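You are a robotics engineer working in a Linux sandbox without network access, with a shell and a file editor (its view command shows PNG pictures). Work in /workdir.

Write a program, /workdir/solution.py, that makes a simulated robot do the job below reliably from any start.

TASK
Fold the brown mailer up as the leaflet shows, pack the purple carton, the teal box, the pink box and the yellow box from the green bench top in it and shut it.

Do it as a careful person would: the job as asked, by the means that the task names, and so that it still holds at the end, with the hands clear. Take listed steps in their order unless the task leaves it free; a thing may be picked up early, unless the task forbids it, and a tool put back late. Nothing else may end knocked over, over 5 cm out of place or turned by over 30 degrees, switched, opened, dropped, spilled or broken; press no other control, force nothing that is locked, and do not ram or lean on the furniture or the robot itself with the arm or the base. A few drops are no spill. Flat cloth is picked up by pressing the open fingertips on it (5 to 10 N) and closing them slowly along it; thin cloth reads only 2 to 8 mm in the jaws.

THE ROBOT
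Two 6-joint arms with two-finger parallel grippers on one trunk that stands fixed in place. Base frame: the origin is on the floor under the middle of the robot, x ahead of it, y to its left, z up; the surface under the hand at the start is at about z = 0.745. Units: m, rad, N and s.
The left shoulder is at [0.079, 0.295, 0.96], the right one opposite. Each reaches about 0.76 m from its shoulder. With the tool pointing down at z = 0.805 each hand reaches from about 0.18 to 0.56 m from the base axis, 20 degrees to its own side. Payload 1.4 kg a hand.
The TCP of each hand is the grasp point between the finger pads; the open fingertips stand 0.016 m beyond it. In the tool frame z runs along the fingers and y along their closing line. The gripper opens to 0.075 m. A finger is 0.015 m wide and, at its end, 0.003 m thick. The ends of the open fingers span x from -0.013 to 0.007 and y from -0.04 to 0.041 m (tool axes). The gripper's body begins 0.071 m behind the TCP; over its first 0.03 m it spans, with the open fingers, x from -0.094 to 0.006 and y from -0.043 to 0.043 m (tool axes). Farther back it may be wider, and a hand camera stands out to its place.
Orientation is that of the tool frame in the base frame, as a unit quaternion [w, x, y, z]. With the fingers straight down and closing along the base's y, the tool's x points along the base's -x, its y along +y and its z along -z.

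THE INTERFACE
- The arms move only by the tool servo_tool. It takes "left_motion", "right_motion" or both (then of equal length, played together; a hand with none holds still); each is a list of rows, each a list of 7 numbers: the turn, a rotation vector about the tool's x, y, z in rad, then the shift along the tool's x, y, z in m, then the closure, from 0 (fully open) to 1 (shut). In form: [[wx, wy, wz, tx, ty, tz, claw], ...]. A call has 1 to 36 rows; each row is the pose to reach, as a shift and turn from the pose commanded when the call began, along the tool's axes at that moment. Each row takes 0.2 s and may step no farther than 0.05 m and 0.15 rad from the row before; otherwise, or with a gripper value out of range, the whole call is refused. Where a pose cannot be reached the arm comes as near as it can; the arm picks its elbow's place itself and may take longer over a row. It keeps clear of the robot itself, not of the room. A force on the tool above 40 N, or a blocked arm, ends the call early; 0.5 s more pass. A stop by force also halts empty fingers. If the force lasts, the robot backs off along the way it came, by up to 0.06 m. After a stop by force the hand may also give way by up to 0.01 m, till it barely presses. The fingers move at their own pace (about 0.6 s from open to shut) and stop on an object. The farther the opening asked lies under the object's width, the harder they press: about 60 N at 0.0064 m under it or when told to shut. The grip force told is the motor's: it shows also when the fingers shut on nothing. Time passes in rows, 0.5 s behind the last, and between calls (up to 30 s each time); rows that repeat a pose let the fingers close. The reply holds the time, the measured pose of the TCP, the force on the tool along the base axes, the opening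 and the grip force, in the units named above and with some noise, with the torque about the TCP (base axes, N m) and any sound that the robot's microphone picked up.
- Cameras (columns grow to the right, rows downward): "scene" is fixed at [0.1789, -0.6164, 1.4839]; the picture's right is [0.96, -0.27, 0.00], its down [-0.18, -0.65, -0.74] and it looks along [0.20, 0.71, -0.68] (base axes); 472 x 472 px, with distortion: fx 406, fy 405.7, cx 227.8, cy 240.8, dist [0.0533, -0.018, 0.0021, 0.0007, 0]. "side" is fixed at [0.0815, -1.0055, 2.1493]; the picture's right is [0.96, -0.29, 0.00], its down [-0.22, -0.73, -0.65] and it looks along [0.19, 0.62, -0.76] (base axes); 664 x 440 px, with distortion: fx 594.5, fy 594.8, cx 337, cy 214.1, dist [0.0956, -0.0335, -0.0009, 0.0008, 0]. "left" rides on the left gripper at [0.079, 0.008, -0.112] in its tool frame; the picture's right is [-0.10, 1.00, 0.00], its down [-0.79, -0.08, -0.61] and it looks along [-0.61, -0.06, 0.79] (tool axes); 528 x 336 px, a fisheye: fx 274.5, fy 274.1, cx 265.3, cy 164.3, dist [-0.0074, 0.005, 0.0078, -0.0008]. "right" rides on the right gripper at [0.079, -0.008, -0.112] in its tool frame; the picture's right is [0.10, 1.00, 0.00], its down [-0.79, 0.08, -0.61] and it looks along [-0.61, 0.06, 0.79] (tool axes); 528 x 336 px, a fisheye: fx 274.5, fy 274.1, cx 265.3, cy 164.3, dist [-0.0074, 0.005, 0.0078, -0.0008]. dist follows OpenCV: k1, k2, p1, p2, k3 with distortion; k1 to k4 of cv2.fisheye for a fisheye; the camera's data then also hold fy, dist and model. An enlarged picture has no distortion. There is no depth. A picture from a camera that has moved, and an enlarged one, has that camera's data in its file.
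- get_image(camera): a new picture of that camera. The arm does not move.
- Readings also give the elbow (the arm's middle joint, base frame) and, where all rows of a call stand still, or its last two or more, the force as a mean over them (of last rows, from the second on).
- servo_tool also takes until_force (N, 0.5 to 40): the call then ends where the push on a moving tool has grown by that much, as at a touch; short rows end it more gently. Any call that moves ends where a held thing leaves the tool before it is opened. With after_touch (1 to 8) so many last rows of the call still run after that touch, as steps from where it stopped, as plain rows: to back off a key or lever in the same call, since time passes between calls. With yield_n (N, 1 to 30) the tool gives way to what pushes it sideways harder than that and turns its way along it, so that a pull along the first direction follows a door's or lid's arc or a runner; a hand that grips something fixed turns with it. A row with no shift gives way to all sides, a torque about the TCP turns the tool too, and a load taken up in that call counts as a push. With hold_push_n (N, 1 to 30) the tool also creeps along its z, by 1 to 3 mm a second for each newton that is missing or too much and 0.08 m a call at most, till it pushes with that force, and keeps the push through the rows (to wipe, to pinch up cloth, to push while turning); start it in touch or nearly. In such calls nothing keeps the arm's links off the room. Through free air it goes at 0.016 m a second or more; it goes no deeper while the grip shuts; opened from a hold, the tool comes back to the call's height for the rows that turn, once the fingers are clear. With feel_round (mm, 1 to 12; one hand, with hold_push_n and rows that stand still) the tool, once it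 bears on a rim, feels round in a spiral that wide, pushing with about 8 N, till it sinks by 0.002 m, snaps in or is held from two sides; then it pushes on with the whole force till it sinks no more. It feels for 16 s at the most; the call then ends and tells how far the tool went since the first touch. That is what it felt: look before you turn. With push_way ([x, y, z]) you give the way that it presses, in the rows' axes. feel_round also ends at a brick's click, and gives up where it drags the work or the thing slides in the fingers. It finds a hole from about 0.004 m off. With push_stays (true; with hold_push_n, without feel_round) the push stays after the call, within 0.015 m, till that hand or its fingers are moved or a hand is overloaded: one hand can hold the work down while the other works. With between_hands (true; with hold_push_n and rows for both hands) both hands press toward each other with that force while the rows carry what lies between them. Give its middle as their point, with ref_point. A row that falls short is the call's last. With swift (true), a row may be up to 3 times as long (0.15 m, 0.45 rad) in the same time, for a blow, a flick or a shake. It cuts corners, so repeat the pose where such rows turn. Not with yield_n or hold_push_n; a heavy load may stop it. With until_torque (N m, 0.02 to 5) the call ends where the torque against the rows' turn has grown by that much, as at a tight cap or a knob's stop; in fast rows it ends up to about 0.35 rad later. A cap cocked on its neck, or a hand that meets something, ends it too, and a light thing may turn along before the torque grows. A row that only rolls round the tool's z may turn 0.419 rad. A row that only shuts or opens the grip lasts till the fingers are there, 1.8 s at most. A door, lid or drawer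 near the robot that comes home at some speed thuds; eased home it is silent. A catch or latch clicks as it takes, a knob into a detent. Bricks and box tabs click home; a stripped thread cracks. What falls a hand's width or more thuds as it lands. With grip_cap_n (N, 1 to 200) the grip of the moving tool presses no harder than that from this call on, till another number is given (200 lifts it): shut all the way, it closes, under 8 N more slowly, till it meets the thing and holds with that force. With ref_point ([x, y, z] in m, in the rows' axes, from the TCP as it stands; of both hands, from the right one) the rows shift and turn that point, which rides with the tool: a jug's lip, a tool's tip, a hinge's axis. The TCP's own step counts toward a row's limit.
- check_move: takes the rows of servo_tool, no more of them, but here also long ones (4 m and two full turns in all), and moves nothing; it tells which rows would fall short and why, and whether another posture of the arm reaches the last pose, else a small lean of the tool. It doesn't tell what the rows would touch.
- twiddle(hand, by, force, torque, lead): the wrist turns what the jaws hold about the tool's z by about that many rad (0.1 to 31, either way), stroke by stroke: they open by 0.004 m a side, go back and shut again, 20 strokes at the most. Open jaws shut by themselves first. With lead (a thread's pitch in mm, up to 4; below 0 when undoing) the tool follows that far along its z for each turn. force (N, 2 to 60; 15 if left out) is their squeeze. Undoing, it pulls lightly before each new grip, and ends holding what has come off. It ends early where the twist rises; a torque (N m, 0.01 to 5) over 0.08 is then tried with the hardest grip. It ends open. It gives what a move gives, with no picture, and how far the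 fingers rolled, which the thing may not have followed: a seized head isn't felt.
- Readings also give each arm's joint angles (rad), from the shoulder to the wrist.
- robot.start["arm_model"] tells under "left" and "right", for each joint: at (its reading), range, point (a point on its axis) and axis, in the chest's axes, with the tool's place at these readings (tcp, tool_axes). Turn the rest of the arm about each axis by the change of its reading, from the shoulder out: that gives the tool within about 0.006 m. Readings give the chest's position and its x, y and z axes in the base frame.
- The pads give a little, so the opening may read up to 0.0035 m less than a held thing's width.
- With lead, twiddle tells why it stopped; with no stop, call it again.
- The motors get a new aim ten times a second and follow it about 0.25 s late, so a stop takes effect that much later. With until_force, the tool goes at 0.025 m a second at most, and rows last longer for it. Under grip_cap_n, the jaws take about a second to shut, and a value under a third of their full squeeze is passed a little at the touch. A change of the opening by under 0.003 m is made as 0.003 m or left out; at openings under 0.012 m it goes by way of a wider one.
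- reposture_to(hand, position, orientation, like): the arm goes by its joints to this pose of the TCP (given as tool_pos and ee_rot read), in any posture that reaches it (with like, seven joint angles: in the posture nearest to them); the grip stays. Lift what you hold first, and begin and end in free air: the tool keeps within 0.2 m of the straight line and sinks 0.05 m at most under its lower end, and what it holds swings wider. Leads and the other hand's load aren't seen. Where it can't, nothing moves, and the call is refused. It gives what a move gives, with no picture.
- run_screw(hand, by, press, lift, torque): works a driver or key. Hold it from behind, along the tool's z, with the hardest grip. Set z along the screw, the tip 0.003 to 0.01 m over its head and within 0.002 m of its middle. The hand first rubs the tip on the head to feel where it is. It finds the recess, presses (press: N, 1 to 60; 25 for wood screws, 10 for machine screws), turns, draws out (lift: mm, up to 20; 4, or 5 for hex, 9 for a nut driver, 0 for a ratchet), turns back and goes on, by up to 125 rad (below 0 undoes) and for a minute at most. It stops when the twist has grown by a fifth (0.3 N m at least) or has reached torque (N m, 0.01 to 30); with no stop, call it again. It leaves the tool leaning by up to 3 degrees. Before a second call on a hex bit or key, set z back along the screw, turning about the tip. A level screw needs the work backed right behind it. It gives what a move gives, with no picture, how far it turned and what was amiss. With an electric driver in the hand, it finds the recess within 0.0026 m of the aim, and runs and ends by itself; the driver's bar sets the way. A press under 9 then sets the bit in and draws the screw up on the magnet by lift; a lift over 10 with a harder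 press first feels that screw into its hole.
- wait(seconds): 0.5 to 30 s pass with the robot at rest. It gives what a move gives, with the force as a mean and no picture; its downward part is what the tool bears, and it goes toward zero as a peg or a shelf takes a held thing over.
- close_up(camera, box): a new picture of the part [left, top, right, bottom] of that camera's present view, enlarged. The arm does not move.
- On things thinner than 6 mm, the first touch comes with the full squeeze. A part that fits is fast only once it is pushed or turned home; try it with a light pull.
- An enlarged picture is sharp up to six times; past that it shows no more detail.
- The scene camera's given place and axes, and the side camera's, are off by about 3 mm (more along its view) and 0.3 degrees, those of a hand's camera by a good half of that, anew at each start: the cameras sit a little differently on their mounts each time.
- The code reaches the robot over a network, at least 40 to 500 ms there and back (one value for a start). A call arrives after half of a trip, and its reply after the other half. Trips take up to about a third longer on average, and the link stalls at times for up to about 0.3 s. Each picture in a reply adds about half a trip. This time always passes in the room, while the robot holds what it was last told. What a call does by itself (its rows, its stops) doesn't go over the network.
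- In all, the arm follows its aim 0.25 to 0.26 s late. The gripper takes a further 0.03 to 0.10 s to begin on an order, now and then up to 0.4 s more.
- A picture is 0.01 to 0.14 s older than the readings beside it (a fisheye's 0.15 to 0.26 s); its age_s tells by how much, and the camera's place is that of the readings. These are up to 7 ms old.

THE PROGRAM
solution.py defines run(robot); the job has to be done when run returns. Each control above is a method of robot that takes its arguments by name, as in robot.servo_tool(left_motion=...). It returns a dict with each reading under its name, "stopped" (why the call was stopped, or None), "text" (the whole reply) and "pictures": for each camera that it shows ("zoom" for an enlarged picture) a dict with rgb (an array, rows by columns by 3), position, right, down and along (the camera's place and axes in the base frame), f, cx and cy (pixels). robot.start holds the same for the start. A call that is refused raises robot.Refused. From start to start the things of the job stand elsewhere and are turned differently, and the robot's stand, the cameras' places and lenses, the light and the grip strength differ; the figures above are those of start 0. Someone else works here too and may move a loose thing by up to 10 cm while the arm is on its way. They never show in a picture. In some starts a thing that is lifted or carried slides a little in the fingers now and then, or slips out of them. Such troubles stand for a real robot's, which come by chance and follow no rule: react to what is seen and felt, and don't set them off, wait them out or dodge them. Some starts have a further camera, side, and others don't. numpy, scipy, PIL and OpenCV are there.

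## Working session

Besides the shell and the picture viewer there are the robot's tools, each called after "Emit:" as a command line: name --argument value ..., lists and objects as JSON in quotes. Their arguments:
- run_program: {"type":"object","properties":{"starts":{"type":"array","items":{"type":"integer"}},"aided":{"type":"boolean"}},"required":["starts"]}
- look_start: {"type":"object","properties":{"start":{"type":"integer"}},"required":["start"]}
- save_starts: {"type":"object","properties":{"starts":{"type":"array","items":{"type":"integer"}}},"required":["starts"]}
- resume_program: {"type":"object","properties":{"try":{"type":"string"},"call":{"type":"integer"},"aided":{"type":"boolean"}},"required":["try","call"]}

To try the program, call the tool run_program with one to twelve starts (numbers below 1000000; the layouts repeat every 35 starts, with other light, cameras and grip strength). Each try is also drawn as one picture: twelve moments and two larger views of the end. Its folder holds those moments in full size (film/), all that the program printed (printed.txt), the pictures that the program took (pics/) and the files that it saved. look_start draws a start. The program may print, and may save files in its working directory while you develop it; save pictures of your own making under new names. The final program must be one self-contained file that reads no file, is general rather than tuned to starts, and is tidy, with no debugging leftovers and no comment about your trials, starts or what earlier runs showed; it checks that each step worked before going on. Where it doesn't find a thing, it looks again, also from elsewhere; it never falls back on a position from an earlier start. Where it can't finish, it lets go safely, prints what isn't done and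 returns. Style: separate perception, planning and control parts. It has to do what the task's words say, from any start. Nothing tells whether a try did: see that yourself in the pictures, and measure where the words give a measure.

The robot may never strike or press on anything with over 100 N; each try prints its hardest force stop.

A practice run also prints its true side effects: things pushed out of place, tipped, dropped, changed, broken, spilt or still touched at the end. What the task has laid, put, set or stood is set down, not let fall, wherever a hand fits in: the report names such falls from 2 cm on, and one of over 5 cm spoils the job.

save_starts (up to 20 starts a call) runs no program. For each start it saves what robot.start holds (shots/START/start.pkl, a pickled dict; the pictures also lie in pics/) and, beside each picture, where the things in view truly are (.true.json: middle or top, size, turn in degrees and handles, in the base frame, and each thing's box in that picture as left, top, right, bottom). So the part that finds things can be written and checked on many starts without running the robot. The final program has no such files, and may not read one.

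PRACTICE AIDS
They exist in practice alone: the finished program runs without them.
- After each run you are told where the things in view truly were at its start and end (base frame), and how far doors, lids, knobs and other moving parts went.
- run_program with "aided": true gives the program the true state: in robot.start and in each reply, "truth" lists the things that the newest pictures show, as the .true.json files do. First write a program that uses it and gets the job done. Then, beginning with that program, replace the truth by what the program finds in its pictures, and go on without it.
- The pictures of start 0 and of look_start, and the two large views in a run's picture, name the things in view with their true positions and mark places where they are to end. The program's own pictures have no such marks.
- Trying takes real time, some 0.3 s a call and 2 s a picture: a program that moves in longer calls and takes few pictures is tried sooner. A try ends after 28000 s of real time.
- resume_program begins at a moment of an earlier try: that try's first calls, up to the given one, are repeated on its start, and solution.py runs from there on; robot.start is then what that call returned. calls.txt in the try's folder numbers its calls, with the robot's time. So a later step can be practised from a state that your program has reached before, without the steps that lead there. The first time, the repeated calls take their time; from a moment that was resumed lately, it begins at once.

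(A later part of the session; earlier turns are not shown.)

```bash
cd /workdir; ls; wc -l src/*; cat src/1_geometry.py src/2_models.py
```

```text
__pycache__
dev
keep
pics
runs
shots
solution.py
src
start0
tools
v
   135 src/1_geometry.py
   228 src/2_models.py
   294 src/3_perception.py
   382 src/4_planning.py
   193 src/5_control.py
   660 src/6_job.py
   146 src/hook.py
  2038 total
"""Folds the flat mailer, packs the four small boxes into it and shuts it.

Lengths are in mm, forces in N and angles in degrees, but joints are in rad. A pose is a 4 x 4
matrix. The mailer's frame lies under the middle of its base: x runs to its right, y to its lid.

Parts: geometry, models, perception, planning, control, and the job that joins them.
"""
import itertools
import re

import cv2
import numpy as np
from scipy.optimize import least_squares
from scipy.spatial.transform import Rotation


class Failed(Exception):
    """A step did not do what it was meant to."""


# ======================================================================================
# Geometry
# ======================================================================================

BENCH_HEIGHT = 745.0
X, Y, Z = np.eye(3)


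def sind(angle):
    return np.sin(np.radians(angle))


def cosd(angle):
    return np.cos(np.radians(angle))


def wrapped(angle, period=360):
    return (angle + period / 2) % period - period / 2


def length(vector):
    return np.linalg.norm(vector, axis=-1)


def unit(vector):
    return np.asarray(vector, float) / (length(vector)[..., None] + 1e-12)


def lookup(value, rows):
    """Interpolates the further columns of a table at a value of its first."""
    columns = np.array(rows, float).T
    return [np.interp(value, columns[0], column) for column in columns[1:]]


def rotation(vector):
    return cv2.Rodrigues(np.array(vector, float))[0]


def rotation_vector(matrix):
    return Rotation.from_matrix(matrix[:3, :3]).as_rotvec()


def pose(axes=np.eye(3), origin=(0, 0, 0)):
    matrix = np.eye(4)
    matrix[:3, :3], matrix[:3, 3] = axes, origin
    return matrix


def shift(x=0, y=0, z=0):
    return pose(origin=(x, y, z))


def turn_about(point, axis, angle):
    axes = rotation(unit(axis) * np.radians(angle))
    return pose(axes, point - axes @ point)


def inverse(matrix):
    return pose(matrix[:3, :3].T, -matrix[:3, :3].T @ matrix[:3, 3])


def carried(matrix, points):
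    return np.asarray(points, float) @ matrix[:3, :3].T + matrix[:3, 3]


def between(first, second, share):
    axes = first[:3, :3] @ rotation(share * rotation_vector(inverse(first) @ second))
    return pose(axes, first[:3, 3] * (1 - share) + second[:3, 3] * share)


def apart(first, second):
    """The distance and the angle between two poses."""
    step = inverse(first) @ second
    return length(step[:3, 3]), np.degrees(length(rotation_vector(step)))


def axes_along(z, x):
    """Axes with the given z, and their x as near to the given x as it can be."""
    z = unit(z)
    x = unit(x - z * (z @ x))
    return np.column_stack([x, np.cross(z, x), z])


def leaning(lean, azimuth, roll):
    """Axes of a tool whose body leans toward the azimuth; at roll 180 its camera hangs below."""
    toward = X * cosd(azimuth) + Y * sind(azimuth)
    upright = axes_along(-toward * sind(lean) - Z * cosd(lean), Z * sind(lean) - toward * cosd(lean))
    return upright @ rotation(Z * np.radians(roll))


def on_bench(x, y, yaw, height=0):
    return pose(rotation(Z * np.radians(yaw)), (x, y, BENCH_HEIGHT + height))


def bench_place(matrix):
    """x, y and yaw of a pose."""
    return matrix[0, 3], matrix[1, 3], np.degrees(np.arctan2(matrix[1, 0], matrix[0, 0]))


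def along_outline(corners, spacing):
    """Points along a closed outline, its corners among them."""
    corners = np.array(corners, float)
    return np.vstack([np.linspace(a, b, int(length(b - a) // spacing) + 1, endpoint=False)
                      for a, b in zip(corners, np.roll(corners, -1, axis=0))])


def depth_in(outline, point):
    """How far a point lies inside an outline; negative outside."""
    return cv2.pointPolygonTest(np.float32(outline), (float(point[0]), float(point[1])), True)


def in_space(points):
    return np.column_stack([points, np.zeros(len(points))])


# ======================================================================================
# Models: the arms, the mailer and the boxes
# ======================================================================================

HANDS = ("left", "right")
OTHER = {"left": "right", "right": "left"}
SIDE = {"left": -1, "right": 1}         # along the mailer's x when it faces the robot
WIDEST = 75.0
TIP = shift(-1, 0, 16)                  # from the TCP to the middle of the fingertips
CAMERA_IN_TIP = np.array([80.0, 0, -128])
JOINTS = [0, 1, 3, 4, 5, 6]             # the readings that belong to real joints


class Arm:
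    """The kinematics of one arm, with the errors of its readings."""

    # Joint offsets, sag of three joints, shift and turn of the foot, and of the camera's mount.
    ERROR_SIZES = np.array([.02, .03, .03, .08, .03, .04, .05, .08, .1,
                            15, 15, 6, .005, .005, .04, 2, 2, 3, .003, .003, .003])
    CENTRE = np.array([350.0, 0, 780])

    def __init__(self, hand, start):
        model, chest = start["arm_model"][hand], np.array(start["chest position"])
        self.side = SIDE[hand]
        self.points = (np.array(model["point"])[JOINTS] + chest) * 1000
        self.axes = unit(np.array(model["axis"])[JOINTS])
        self.home = np.array(model["at"])[JOINTS]
        self.low, self.high = np.array(model["range"])[JOINTS].T
        tool_axes = Rotation.from_matrix(np.array(model["tool_axes"]).T).as_matrix()
        self.home_tip = pose(tool_axes, (model["tcp"] + chest) * 1000) @ TIP
        self.shoulder = np.append(self.points[0, :2], self.points[1, 2])
        self.errors = np.zeros(len(self.ERROR_SIZES))

    def chain(self, joints):
        """The tip's pose as it is read, and a point on each joint's axis and that axis."""
        moved, points, axes = np.eye(4), [], []
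        for point, axis, angle in zip(self.points, self.axes, joints - self.home):
            points.append(carried(moved, point))
            axes.append(moved[:3, :3] @ axis)
            turn = rotation(axis * angle)
            moved = moved @ pose(turn, point - turn @ point)
        return moved @ self.home_tip, np.array(points), np.array(axes)

    def torques(self, joints, force, torque):
        """The joint torques (N mm) that exert a force and a torque at the tip."""
        tip, points, axes = self.chain(joints)
        return np.cross(axes, tip[:3, 3] - points) @ force + axes @ torque

    def sag_load(self, joints):
        """The weight's torque (N m) on the three joints that sag, less its usual value."""
        tip, points, axes = self.chain(joints)
        centres = [points[1:3].mean(0), points[2:4].mean(0), points[4], carried(tip, (-43, 0, -116))]
        torque = np.zeros(6)
        for centre, mass, bearers in zip(centres, (1.4, 1.0, 0.7, 0.9), (2, 3, 4, 6)):
            lever = (centre - points[:bearers]) / 1000
            torque[:bearers] -= 9.81 * mass * (axes[:bearers, 0] * lever[:, 1] - axes[:bearers, 1] * lever[:, 0])
        return torque[1:4] - (8, 5, 0.8)

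    def foot(self, errors):
        axes = rotation(errors[12:15])
        return pose(axes, errors[9:12] + self.CENTRE - axes @ self.CENTRE)

    @staticmethod
    def mount(errors):
        return pose(rotation(errors[18:21]), errors[15:18])

    def true_tip(self, joints, errors=None, load=None):
        errors = self.errors if errors is None else errors
        load = self.sag_load(joints) if load is None else load
        bent = joints + errors[:6] + np.r_[0, errors[6:9] * load / 100, 0, 0]
        return self.foot(errors) @ self.chain(bent)[0]

    def calibrate(self, sightings):
        """Fits the errors to pairs of joint angles and tip poses seen by the hand's camera."""
        loads = [self.sag_load(joints) for joints, _ in sightings]

        def misses(errors):
            rows = []
            for (joints, seen), load in zip(sightings, loads):
                miss = inverse(seen) @ self.true_tip(joints, errors, load) @ self.mount(errors)
                rows.append(np.r_[miss[:3, 3], 200 * cv2.Rodrigues(miss[:3, :3])[0].ravel()])
            return np.array(rows)

        self.errors = least_squares(lambda errors: np.r_[misses(errors).ravel() * 2, errors / self.ERROR_SIZES],
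                                    self.errors, x_scale=self.ERROR_SIZES, method="lm", xtol=1e-3).x
        return length(misses(self.errors))

    def rough_joints(self, tips):
        """Joint angles for many tip poses, in closed form, and how far they keep from the limits."""
        axes, along = tips[:, :3, :3], tips[:, :3, 2]
        wrist = tips[:, :3, 3] + axes @ (-43, 0, -182.3) - self.shoulder
        swing = np.arctan2(wrist[:, 1], wrist[:, 0])
        outward = np.column_stack([np.cos(swing), np.sin(swing), 0 * swing])
        sideways = np.arcsin(np.clip((along * np.cross(Z, outward)).sum(1), -1, 1))
        pitch = np.arctan2(-along[:, 2], (along * outward).sum(1))
        pitch = np.where(pitch < -1.6, pitch + 2 * np.pi, pitch)
        out, up = length(wrist[:, :2]) - 20 - 74 * np.cos(pitch), wrist[:, 2] + 74 * np.sin(pitch)
        upper, lower, crank = 264.0, np.hypot(245, 60), np.arctan2(60, 245)
        bend = np.arccos(np.clip((out ** 2 + up ** 2 - upper ** 2 - lower ** 2) / (2 * upper * lower), -1, 1))
        lift = np.arctan2(out, up) - np.arctan2(lower * np.sin(bend), upper + lower * np.cos(bend))
        unrolled = -np.sin(pitch)[:, None] * outward - np.cos(pitch)[:, None] * Z
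        roll = np.arctan2((axes[:, :, 0] * np.cross(along, unrolled)).sum(1), (axes[:, :, 0] * unrolled).sum(1))
        joints = np.column_stack([self.side * swing, lift, bend + crank, pitch - lift - bend - crank + np.pi / 2,
                                  np.pi / 2 - self.side * sideways, self.side * roll])
        return joints, np.minimum(np.minimum(joints - self.low, self.high - joints).min(1), bend - 0.2)

    def margins(self, tips):
        return self.rough_joints(np.array(tips))[1]

    def halfway(self, first, second):
        """A pose between two others, with the wrist turned the way that its joints allow."""
        joints = self.rough_joints(np.array([first, second]))[0].mean(0)
        return pose(self.chain(joints)[0][:3, :3], between(first, second, .5)[:3, 3])

    def joints_for(self, tip):
        """The joint readings at which the fingertips truly are at a pose."""
        asked = tip
        for _ in range(3):
            joints = self.rough_joints(asked[None])[0][0]
            reached = self.true_tip(joints)
            asked = tip @ inverse(reached) @ asked
        joints = self.rough_joints(asked[None])[0][0]
        if length((reached - tip)[:3, 3]) > 8 or (joints < self.low - .05).any() or (joints > self.high + .05).any():
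            raise Failed("a pose is out of reach")
        return joints


CARD = 2.8


def mailer_panels():
    """Each panel's parent, its outline in the flat blank, and a point and the axis of its hinge."""
    ear = [(95, 62.4), (146, 62.4), (150, 66.4), (150, 109.3), (125.3, 123.2), (95, 125.6)]
    panels = {
        "base": (None, [(-98.2, -59), (98.2, -59), (98.2, 59), (-98.2, 59)], None, None),
        "front": ("base", [(-95, -127), (-11, -127), (-9.5, -121.5), (-5.5, -117.5), (0, -116), (5.5, -117.5),
                           (9.5, -121.5), (11, -127), (95, -127), (95, -59), (-95, -59)], -59 * Y, -X),
        "back": ("base", [(-95, 59), (95, 59), (95, 127), (-95, 127)], 59 * Y, X),
        "lid": ("back", [(-87.4, 127), (87.4, 127), (87.4, 242), (-87.4, 242)], 127 * Y, X),
        "tuck": ("lid", [(-82.6, 242), (82.6, 242), (82.6, 283), (81, 291), (76.5, 298), (70, 302.3), (62, 304),
                         (-62, 304), (-70, 302.3), (-76.5, 298), (-81, 291), (-82.6, 283)], 242 * Y, X),
    }
    on_the_right = {
        "front ear": ("front", 95, [(x, -y) for x, y in ear[::-1]]),
        "back ear": ("back", 95, ear),
        "outer": ("base", 98.2, [(98.2, -59), (104, -60.4), (166.2, -60.4), (166.2, 60.4), (104, 60.4), (98.2, 59)]),
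        "top": ("outer", 166.2, [(166.2, -56.3), (173.2, -56.1), (173.2, 56.1), (166.2, 56.3)]),
        "inner": ("top", 173.2, [(173.2, -56.1), (239.5, -53.4), (239.5, -43), (242.4, -41), (242.4, -21.5),
                                 (239.5, -19.5), (239.5, 19.5), (242.4, 21.5), (242.4, 41), (239.5, 43),
                                 (239.5, 53.4), (173.2, 56.1)]),
        "wing": ("lid", 87.4, [(87.4, 130), (96, 131), (107, 135.5), (117, 142.5), (127, 152), (137, 164),
                               (146.2, 178.5), (146.2, 215), (87.4, 235.5)]),
    }
    for (name, (parent, hinge, outline)), (hand, side) in itertools.product(on_the_right.items(), SIDE.items()):
        parent = f"{hand} {parent}" if parent in on_the_right else parent
        panels[f"{hand} {name}"] = (parent, [(side * x, y) for x, y in outline[::side]], side * hinge * X, -side * Y)
    return panels


PANELS = mailer_panels()
WALLS_UP = {"front": 90, "back": 90}


def panel_poses(angles):
    """For each panel the pose that takes its place in the blank to its place after folding."""
    poses = {"base": shift(z=CARD / 2)}
    for name, (parent, _, point, axis) in PANELS.items():
        if parent:
            angle = angles.get(name, 0)
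            poses[name] = poses[parent] @ turn_about(point, axis, angle) if angle else poses[parent]
    return poses


def folded(points, angles):
    """Joins points that are given per panel, in the blank, after folding."""
    poses = panel_poses(angles)
    return np.vstack([carried(poses[name], part) for name, part in points.items()])


def blank_border():
    """Points on the flat blank's border and the outward normals there."""
    points, normals = [], []
    for name, (_, outline, _, _) in PANELS.items():
        corners = along_outline(outline, 6)
        for a, b in zip(corners, np.roll(corners, -1, axis=0)):
            middle, normal = (a + b) / 2, unit([b[1] - a[1], a[0] - b[0]])
            if length(b - a) > 3 and all(depth_in(other[1], middle + 0.7 * normal) < 0 for other in PANELS.values()):
                points.append(middle)
                normals.append(normal)
    return in_space(points), in_space(normals)


def inner_points(spacing, margin):
    """A grid of points on each panel that is wide enough for one."""
    grid = list(itertools.product(np.arange(-225, 226, spacing), np.arange(-110, 300, spacing)))
    points = {name: [point for point in grid if depth_in(panel[1], point) >= margin] for name, panel in PANELS.items()}
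    return {name: in_space(part) for name, part in points.items() if part}


BORDER, BORDER_NORMALS = blank_border()
OUTLINES = {name: in_space(along_outline(panel[1], 60)) for name, panel in PANELS.items()}
SURFACE = inner_points(25, 4)
BLANK_MIDDLE = 55 * Y

# The edges that are cut across the flutes show as dark lines, even in front of other card.
FLUTED_EDGES = {"front": in_space([(x, -127) for x in range(-90, 91, 5) if abs(x) > 12])}
for _hand, (_wall, _way) in itertools.product(HANDS, (("front", -1), ("back", 1))):
    _xs = np.arange(100, 150, 3)
    _ys = np.interp(_xs, (95, 125.3, 150), (125.6, 123.2, 109.3))
    FLUTED_EDGES[f"{_hand} {_wall} ear"] = in_space(np.column_stack([SIDE[_hand] * _xs, _way * _ys]))


class Box:
    """One of the things to pack. Its frame lies under its middle, with x along its length."""

    def __init__(self, name, size):
        self.name, self.size = name, np.array(size, float)
        self.colour = name.split()[0]
        self.radius = length(self.size[:2]) / 2
        self.corners = np.array(list(itertools.product((-.5, .5), (-.5, .5), (0, 1)))) * self.size
        self.place = None
        self.packed = False


BOX_SIZES = {"purple carton": (82, 28, 28), "teal box": (56, 40, 16), "pink box": (62, 42, 17),
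             "yellow box": (52, 38, 16)}
```

```bash
cd /workdir; cat src/3_perception.py
```

```text
# ======================================================================================
# Perception
# ======================================================================================

# Colours as log(red / green) and log(blue / green), less the bench top's values in that camera.
COLOURS = {"bench": (0, 0), "card": (.36, -.14), "grey": (.2, .1), "floor": (.31, .02), "wood": (.62, -.45),
           "purple": (.44, .6), "teal": (-.42, .12), "pink": (.52, .2), "yellow": (.33, -.75)}


def tint_of(rgb):
    logs = np.log(cv2.GaussianBlur(rgb.astype(np.float32), (0, 0), 0.8) + 5)
    return np.dstack([logs[..., 0] - logs[..., 1], logs[..., 2] - logs[..., 1]])


def bench_tint(rgb):
    """A camera's tint of the bench: the one at which bench, card and grey all have their peaks."""
    tints, edges = tint_of(rgb).reshape(-1, 2), np.arange(-1, 1.01, .02)
    counts = np.histogram2d(*tints.T, bins=[edges, edges])[0].astype(np.float32)
    counts = np.log(cv2.GaussianBlur(counts, (0, 0), 1.2) + 3)
    score = sum(weight * np.roll(counts, -np.round(np.array(COLOURS[name]) / .02).astype(int), (0, 1))
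                for name, weight in (("bench", 2), ("card", 1), ("grey", 1)))
    return edges[list(np.unravel_index(score.argmax(), score.shape))] + .01


def sample(image, pixels, outside=0.0):
    pixels = np.float32(np.clip(pixels, -9, 9999))
    flat = pixels.reshape(-1, 2)
    rows = np.pad(flat, ((0, -len(flat) % 512), (0, 0))).reshape(-1, 512, 2)
    values = cv2.remap(image, rows, None, cv2.INTER_LINEAR, borderValue=outside)
    return values.ravel()[:len(flat)].reshape(pixels.shape[:-1])


def camera_pose(picture):
    axes = np.column_stack([picture["right"], picture["down"], picture["along"]])
    return pose(Rotation.from_matrix(axes).as_matrix(), np.array(picture["position"]) * 1000)


class Lens:
    """How a camera maps points to pixels."""

    def __init__(self, picture):
        self.height, self.width = picture["rgb"].shape[:2]
        self.focal = np.array([picture["f"], picture.get("fy", picture["f"])])
        self.centre = np.array([picture["cx"], picture["cy"]])
        self.fisheye = picture.get("model") == "fisheye"
        self.distortion = picture.get("dist")

    def project(self, points):
        """The pixels of points that are given in the camera's frame."""
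        if self.fisheye:
            radius = length(points[..., :2])[..., None] + 1e-9
            angle = np.arctan2(radius, points[..., 2:])
            bent = angle * np.polyval([*self.distortion[::-1], 1], np.minimum(angle ** 2, 2))
            return points[..., :2] / radius * bent * self.focal + self.centre
        plane = points[..., :2] / np.maximum(points[..., 2:], 20)
        if self.distortion is not None:
            k1, k2, p1, p2, k3 = self.distortion
            square = np.minimum((plane ** 2).sum(-1, keepdims=True), 2)
            plane = (plane * (np.polyval([k3, k2, k1, 1], square) + 2 * plane @ [[p2], [p1]]) + square * [p2, p1])
        return plane * self.focal + self.centre


class View:
    """A picture with its camera's true pose, and for each pixel the share of each colour."""

    def __init__(self, picture, place, tint):
        self.lens, self.place, self.rgb = Lens(picture), place, picture["rgb"]
        tints = tint_of(self.rgb) - np.float32(tint)
        on_bench_top = length(tints) < .09
        if on_bench_top.mean() > .05:
            tints -= np.median(tints[on_bench_top], axis=0)
        gaps = np.array([((tints - np.float32(colour)) ** 2).sum(2) for colour in COLOURS.values()])
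        weights = np.exp((gaps.min(0) - gaps) / .008)
        self.share = dict(zip(COLOURS, weights / weights.sum(0)))
        self.warmth = tints[..., 0] - .4 * tints[..., 1]

    def project(self, points, place=None):
        return self.lens.project(carried(inverse(self.place if place is None else place), points))

    def pixel_size(self, point):
        return length(point - self.place[:3, 3]) / self.lens.focal[0]

    def card_evidence(self):
        return 1.15 * self.share["card"] - 0.85 * self.share["bench"] - 0.15

    def box_evidence(self, box):
        return self.share[box.colour] + .3 * self.share["grey"] - self.share["bench"] - self.share["card"]

    def dark_lines(self, pixel_size):
        """How much darker than the card around it each pixel is."""
        light = self.rgb.sum(2).astype(np.float32) + 15
        card, wide = self.share["card"], 4 / pixel_size
        around = cv2.GaussianBlur(card, (0, 0), wide)
        plain = cv2.GaussianBlur(light * card, (0, 0), wide) / (around + 1e-3) + 1
        darker = np.log(plain / cv2.GaussianBlur(light, (0, 0), 1.2 / pixel_size))
        return np.clip(darker, 0, .3) * np.clip(4 * around - 1.8, 0, 1)


class Overlap:
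    """Scores outlines by the evidence that they cover in a view, in square mm at the object."""

    def __init__(self, view, evidence, centre, finest):
        self.view, size = view, view.pixel_size(centre)
        self.scale = min(1, size / finest)
        self.evidence = cv2.resize(evidence, None, fx=self.scale, fy=self.scale, interpolation=cv2.INTER_AREA)
        self.pixel_area = (size / self.scale) ** 2

    def mask(self, points, counts=None):
        """The pixels inside outlines of so many points each; without counts, inside their hull."""
        pixels = (self.view.project(points) + .5) * self.scale - .5
        pixels = np.int32(np.round(np.clip(pixels, -2000, 3000) * 16))
        mask = np.zeros(self.evidence.shape, np.uint8)
        for outline in [cv2.convexHull(pixels)] if counts is None else np.split(pixels, np.cumsum(counts)[:-1]):
            cv2.fillPoly(mask, [outline], 1, cv2.LINE_8, 4)
        return mask

    def score(self, points, counts=None):
        mask = self.mask(points, counts)
        return cv2.mean(self.evidence, mask)[0] * cv2.countNonZero(mask) * self.pixel_area


def climb(score, start, steps, halvings):
    """Pattern search for the values near the start with the highest score."""
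    best, top, steps = np.array(start, float), score(start), np.array(steps, float)
    for _ in range(halvings + 1):
        for _ in range(8):
            before = best
            for move in np.diag(steps):
                for trial in (best + move, best - move):
                    value = score(trial)
                    if value > top:
                        best, top = trial, value
                        break
            if best is before:
                break
            value = score(2 * best - before)
            if value > top:
                best, top = 2 * best - before, value
        steps /= 2
    return best


def bench_grid(xs, ys):
    return np.stack(np.meshgrid(xs, ys, [BENCH_HEIGHT], indexing="ij"), -1)[:, :, 0]


def search_mailer(views, angles, yaws):
    """The mailer's rough place, from a search over the whole bench."""
    grid = bench_grid(np.arange(230, 600, 18), np.arange(-260, 340, 18)).reshape(-1, 3)
    maps = [cv2.GaussianBlur(view.card_evidence(), (0, 0), 8 / view.pixel_size(Arm.CENTRE)) for view in views]
    surface, found = folded(SURFACE, angles)[::2], []
    for yaw in yaws:
        points = grid[:, None] + surface @ on_bench(0, 0, yaw)[:3, :3].T
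        scores = sum(sample(image, view.project(points)).mean(1) for view, image in zip(views, maps))
        found.append((scores.max(), *grid[scores.argmax(), :2], yaw))
    return on_bench(*max(found)[1:])


OUTLINE_COUNTS = [len(outline) for outline in OUTLINES.values()]


def fit_mailer(views, place, angles, unsure):
    """Refines the mailer's place and the angles in `unsure`, each within its range.

    Also returns how badly the result agrees with the pictures: the share of it that shows bench.
    """
    centre, names = place[:3, 3], list(unsure)
    overlaps = [Overlap(view, view.card_evidence(), centre, 1.4) for view in views]
    lines = [view.dark_lines(view.pixel_size(centre)) for view in views]
    low, high = np.array([unsure[name] for name in names], float).reshape(-1, 2).T
    expected = np.r_[bench_place(place), np.clip([angles.get(name, 0) for name in names], low, high)]

    def state(values):
        return on_bench(*values[:3]), {**angles, **dict(zip(names, values[3:]))}

    def score(values):
        if (values[3:] < low).any() or (values[3:] > high).any():
            return -np.inf
        where, folds = state(values)
        points = carried(where, folded(OUTLINES, folds))
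        total = sum(overlap.score(points, OUTLINE_COUNTS) for overlap in overlaps) - np.abs(values - expected).sum()
        if any(name in FLUTED_EDGES for name in names):
            edges = carried(where, folded(FLUTED_EDGES, folds))
            total += 70 * sum(sample(image, view.project(edges)).sum() for view, image in zip(views, lines))
        return total

    values = expected.copy()
    for steps, halvings in (((12, 12, 4, 8), 2), ((3, 3, 1, 3), 3)):
        values = climb(score, values, [*steps[:3], *[steps[3]] * len(names)], halvings)
        for index in range(3, len(values)) if halvings == 2 else ():
            trials = [np.r_[values[:index], angle, values[index + 1:]]
                      for angle in np.arange(low[index - 3], high[index - 3], 3)]
            values = max([values, *trials], key=score)
    place, angles = state(values)
    surface = carried(place, folded(SURFACE, angles))
    bench, card = [sum(sample(view.share[name], view.project(surface)).sum() for view in views)
                   for name in ("bench", "card")]
    return place, angles, (bench + 1) / (bench + card + 1)


def aim_camera(view, blank):
    """Turns and shifts a camera until the flat blank roughly lies where the picture shows it."""
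    overlap = Overlap(view, view.card_evidence(), blank[:3, 3], 3)
    points = carried(blank, folded(OUTLINES, {}))

    def change(values):
        axes, eye = rotation(np.radians(values[:3])), view.place[:3, 3]
        return pose(axes, eye - axes @ eye + values[3:])

    values = climb(lambda v: overlap.score(carried(change(v), points), OUTLINE_COUNTS) - 20 * np.abs(v).sum(),
                   np.zeros(6), (2, 2, 2, 8, 8, 8), 2)
    return inverse(change(values)) @ view.place


def fit_camera(view, blank, place, looseness):
    """A camera's pose from the flat blank's border, or None where too little of that is seen."""
    points, normals = carried(blank, BORDER + Z * CARD / 2), BORDER_NORMALS @ blank[:3, :3].T
    points[:, 2] -= np.sign(((place[:3, 3] - points) * normals).sum(1)) * CARD / 2
    prior, so_far = np.diag(1 / (looseness * np.repeat([10, .05], 3)) ** 2), np.zeros(6)
    for reach in (20, 12, 8, 5, 4, 3):
        pixels = view.project(points, place)
        across = unit(view.project(points + np.cross(Z, normals), place) - pixels)[:, ::-1] * (1, -1)
        across *= np.sign((across * (view.project(points + normals, place) - pixels)).sum(1))[:, None]
        offsets = np.arange(-reach - 3, reach + 3.1, .5)
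        lines = pixels[:, None] + across[:, None] * offsets[:, None]
        warmth = sample(view.warmth, lines)
        drop = warmth[:, :-8] - warmth[:, 8:]
        drop *= (sample(view.share["card"], lines[:, :-8]) > .1) & (sample(view.share["bench"], lines[:, 8:]) > .3)
        offsets = offsets[4:-4]
        peak = (drop * (1 - .3 * np.abs(offsets) / reach)).argmax(1)
        height = drop[np.arange(len(peak)), peak]
        weights = np.clip(drop - height[:, None] / 2, 0, None) * (np.abs(offsets - offsets[peak, None]) < 3)
        seen = height > .18
        if seen.sum() < 70:
            return None
        misses = (weights @ offsets)[seen] / weights.sum(1)[seen]
        nudges = [pose(rotation(nudge[3:]), nudge[:3]) for nudge in np.eye(6) * 1e-4]
        slopes = np.array([((view.project(points, place @ nudge) - pixels) * across).sum(1)[seen] / 1e-4
                           for nudge in nudges]).T
        step, stiffness = np.zeros(6), prior * (reach if reach > 8 else .1)
        for scale in (1, .25, .25, .25, .25):
            left = misses - slopes @ step
            trust = 1 / (1 + (left / (reach * scale)) ** 2)
            step = np.linalg.solve(slopes.T @ (slopes * trust[:, None]) + stiffness,
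                                   slopes.T @ (trust * misses) - stiffness @ so_far)
        place, so_far = place @ pose(rotation(step[3:]), step[:3]), so_far + step
    return place if np.median(np.abs(left)) < .6 else None


def top_view(views, colours, grid):
    """The highest share of some colours that any view shows at each point of a grid."""
    return np.max([sample(sum(view.share[name] for name in colours), view.project(grid)) for view in views], axis=0)


def measure_bench(views):
    """The bench's front edge, the foot of the leaflet that stands on it, and its left end."""
    xs, ys = np.arange(100, 900, 5), np.arange(-150, 750, 5)
    green = cv2.blur(top_view(views, ["bench"], bench_grid(xs, ys)), (3, 3)) > .7
    front = np.percentile([xs[column][0] for column in green.T if column.any()], 20)
    back = np.median([xs[column][-1] for column in green.T[(ys > -120) & (ys < 100)] if column.any()] or [front + 480])
    left = np.median([ys[row][-1] for row in green[(xs > front + 30) & (xs < 600)] if row.any()])
    return front, back, left


def search_box(views, box, near=None, reach=150):
    """Where a patch of the box's colour lies on bench or card, if one does."""
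    xs, ys = np.arange(120, 840, 3), np.arange(-600, 700, 3)
    if near is not None:
        xs, ys = near[0] + np.arange(-reach - 60, reach + 60, 3), near[1] + np.arange(-reach - 60, reach + 60, 3)
    grid = bench_grid(xs, ys)
    colour = cv2.GaussianBlur(top_view(views, [box.colour], grid + Z * box.size[2] * .8), (0, 0), 6)
    ground = cv2.blur(top_view(views, ["bench", "card"], grid), (41, 41))
    score = colour * np.clip(4 * ground - .6, 0, 1)
    row, column = np.unravel_index(score.argmax(), score.shape)
    return grid[row, column] if score[row, column] > .1 else None


def fit_box(views, box, point, height):
    """The place of a box near a point, or None where its outline does not fit there."""
    overlaps = [Overlap(view, view.box_evidence(box), point, .7) for view in views]

    def score(values):
        corners = carried(on_bench(*values, height), box.corners)
        return sum(overlap.score(corners) for overlap in overlaps)

    rough = [climb(score, (*point[:2], yaw), (6, 6, 12), 1) for yaw in (0, 45, 90, 135)]
    place = on_bench(*climb(score, max(rough, key=score), (2, 2, 4), 3), height)
    inside = carried(place, np.array(list(itertools.product(np.linspace(-.45, .45, 9), np.linspace(-.45, .45, 7),
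                                                            (.2, .95)))) * box.size)
    own, ground = [sum(sample(sum(view.share[name] for name in names), view.project(inside)).mean() for view in views)
                   for names in ([box.colour], ["bench", "card"])]
    return place if own > .12 and ground < .6 * own else None
```

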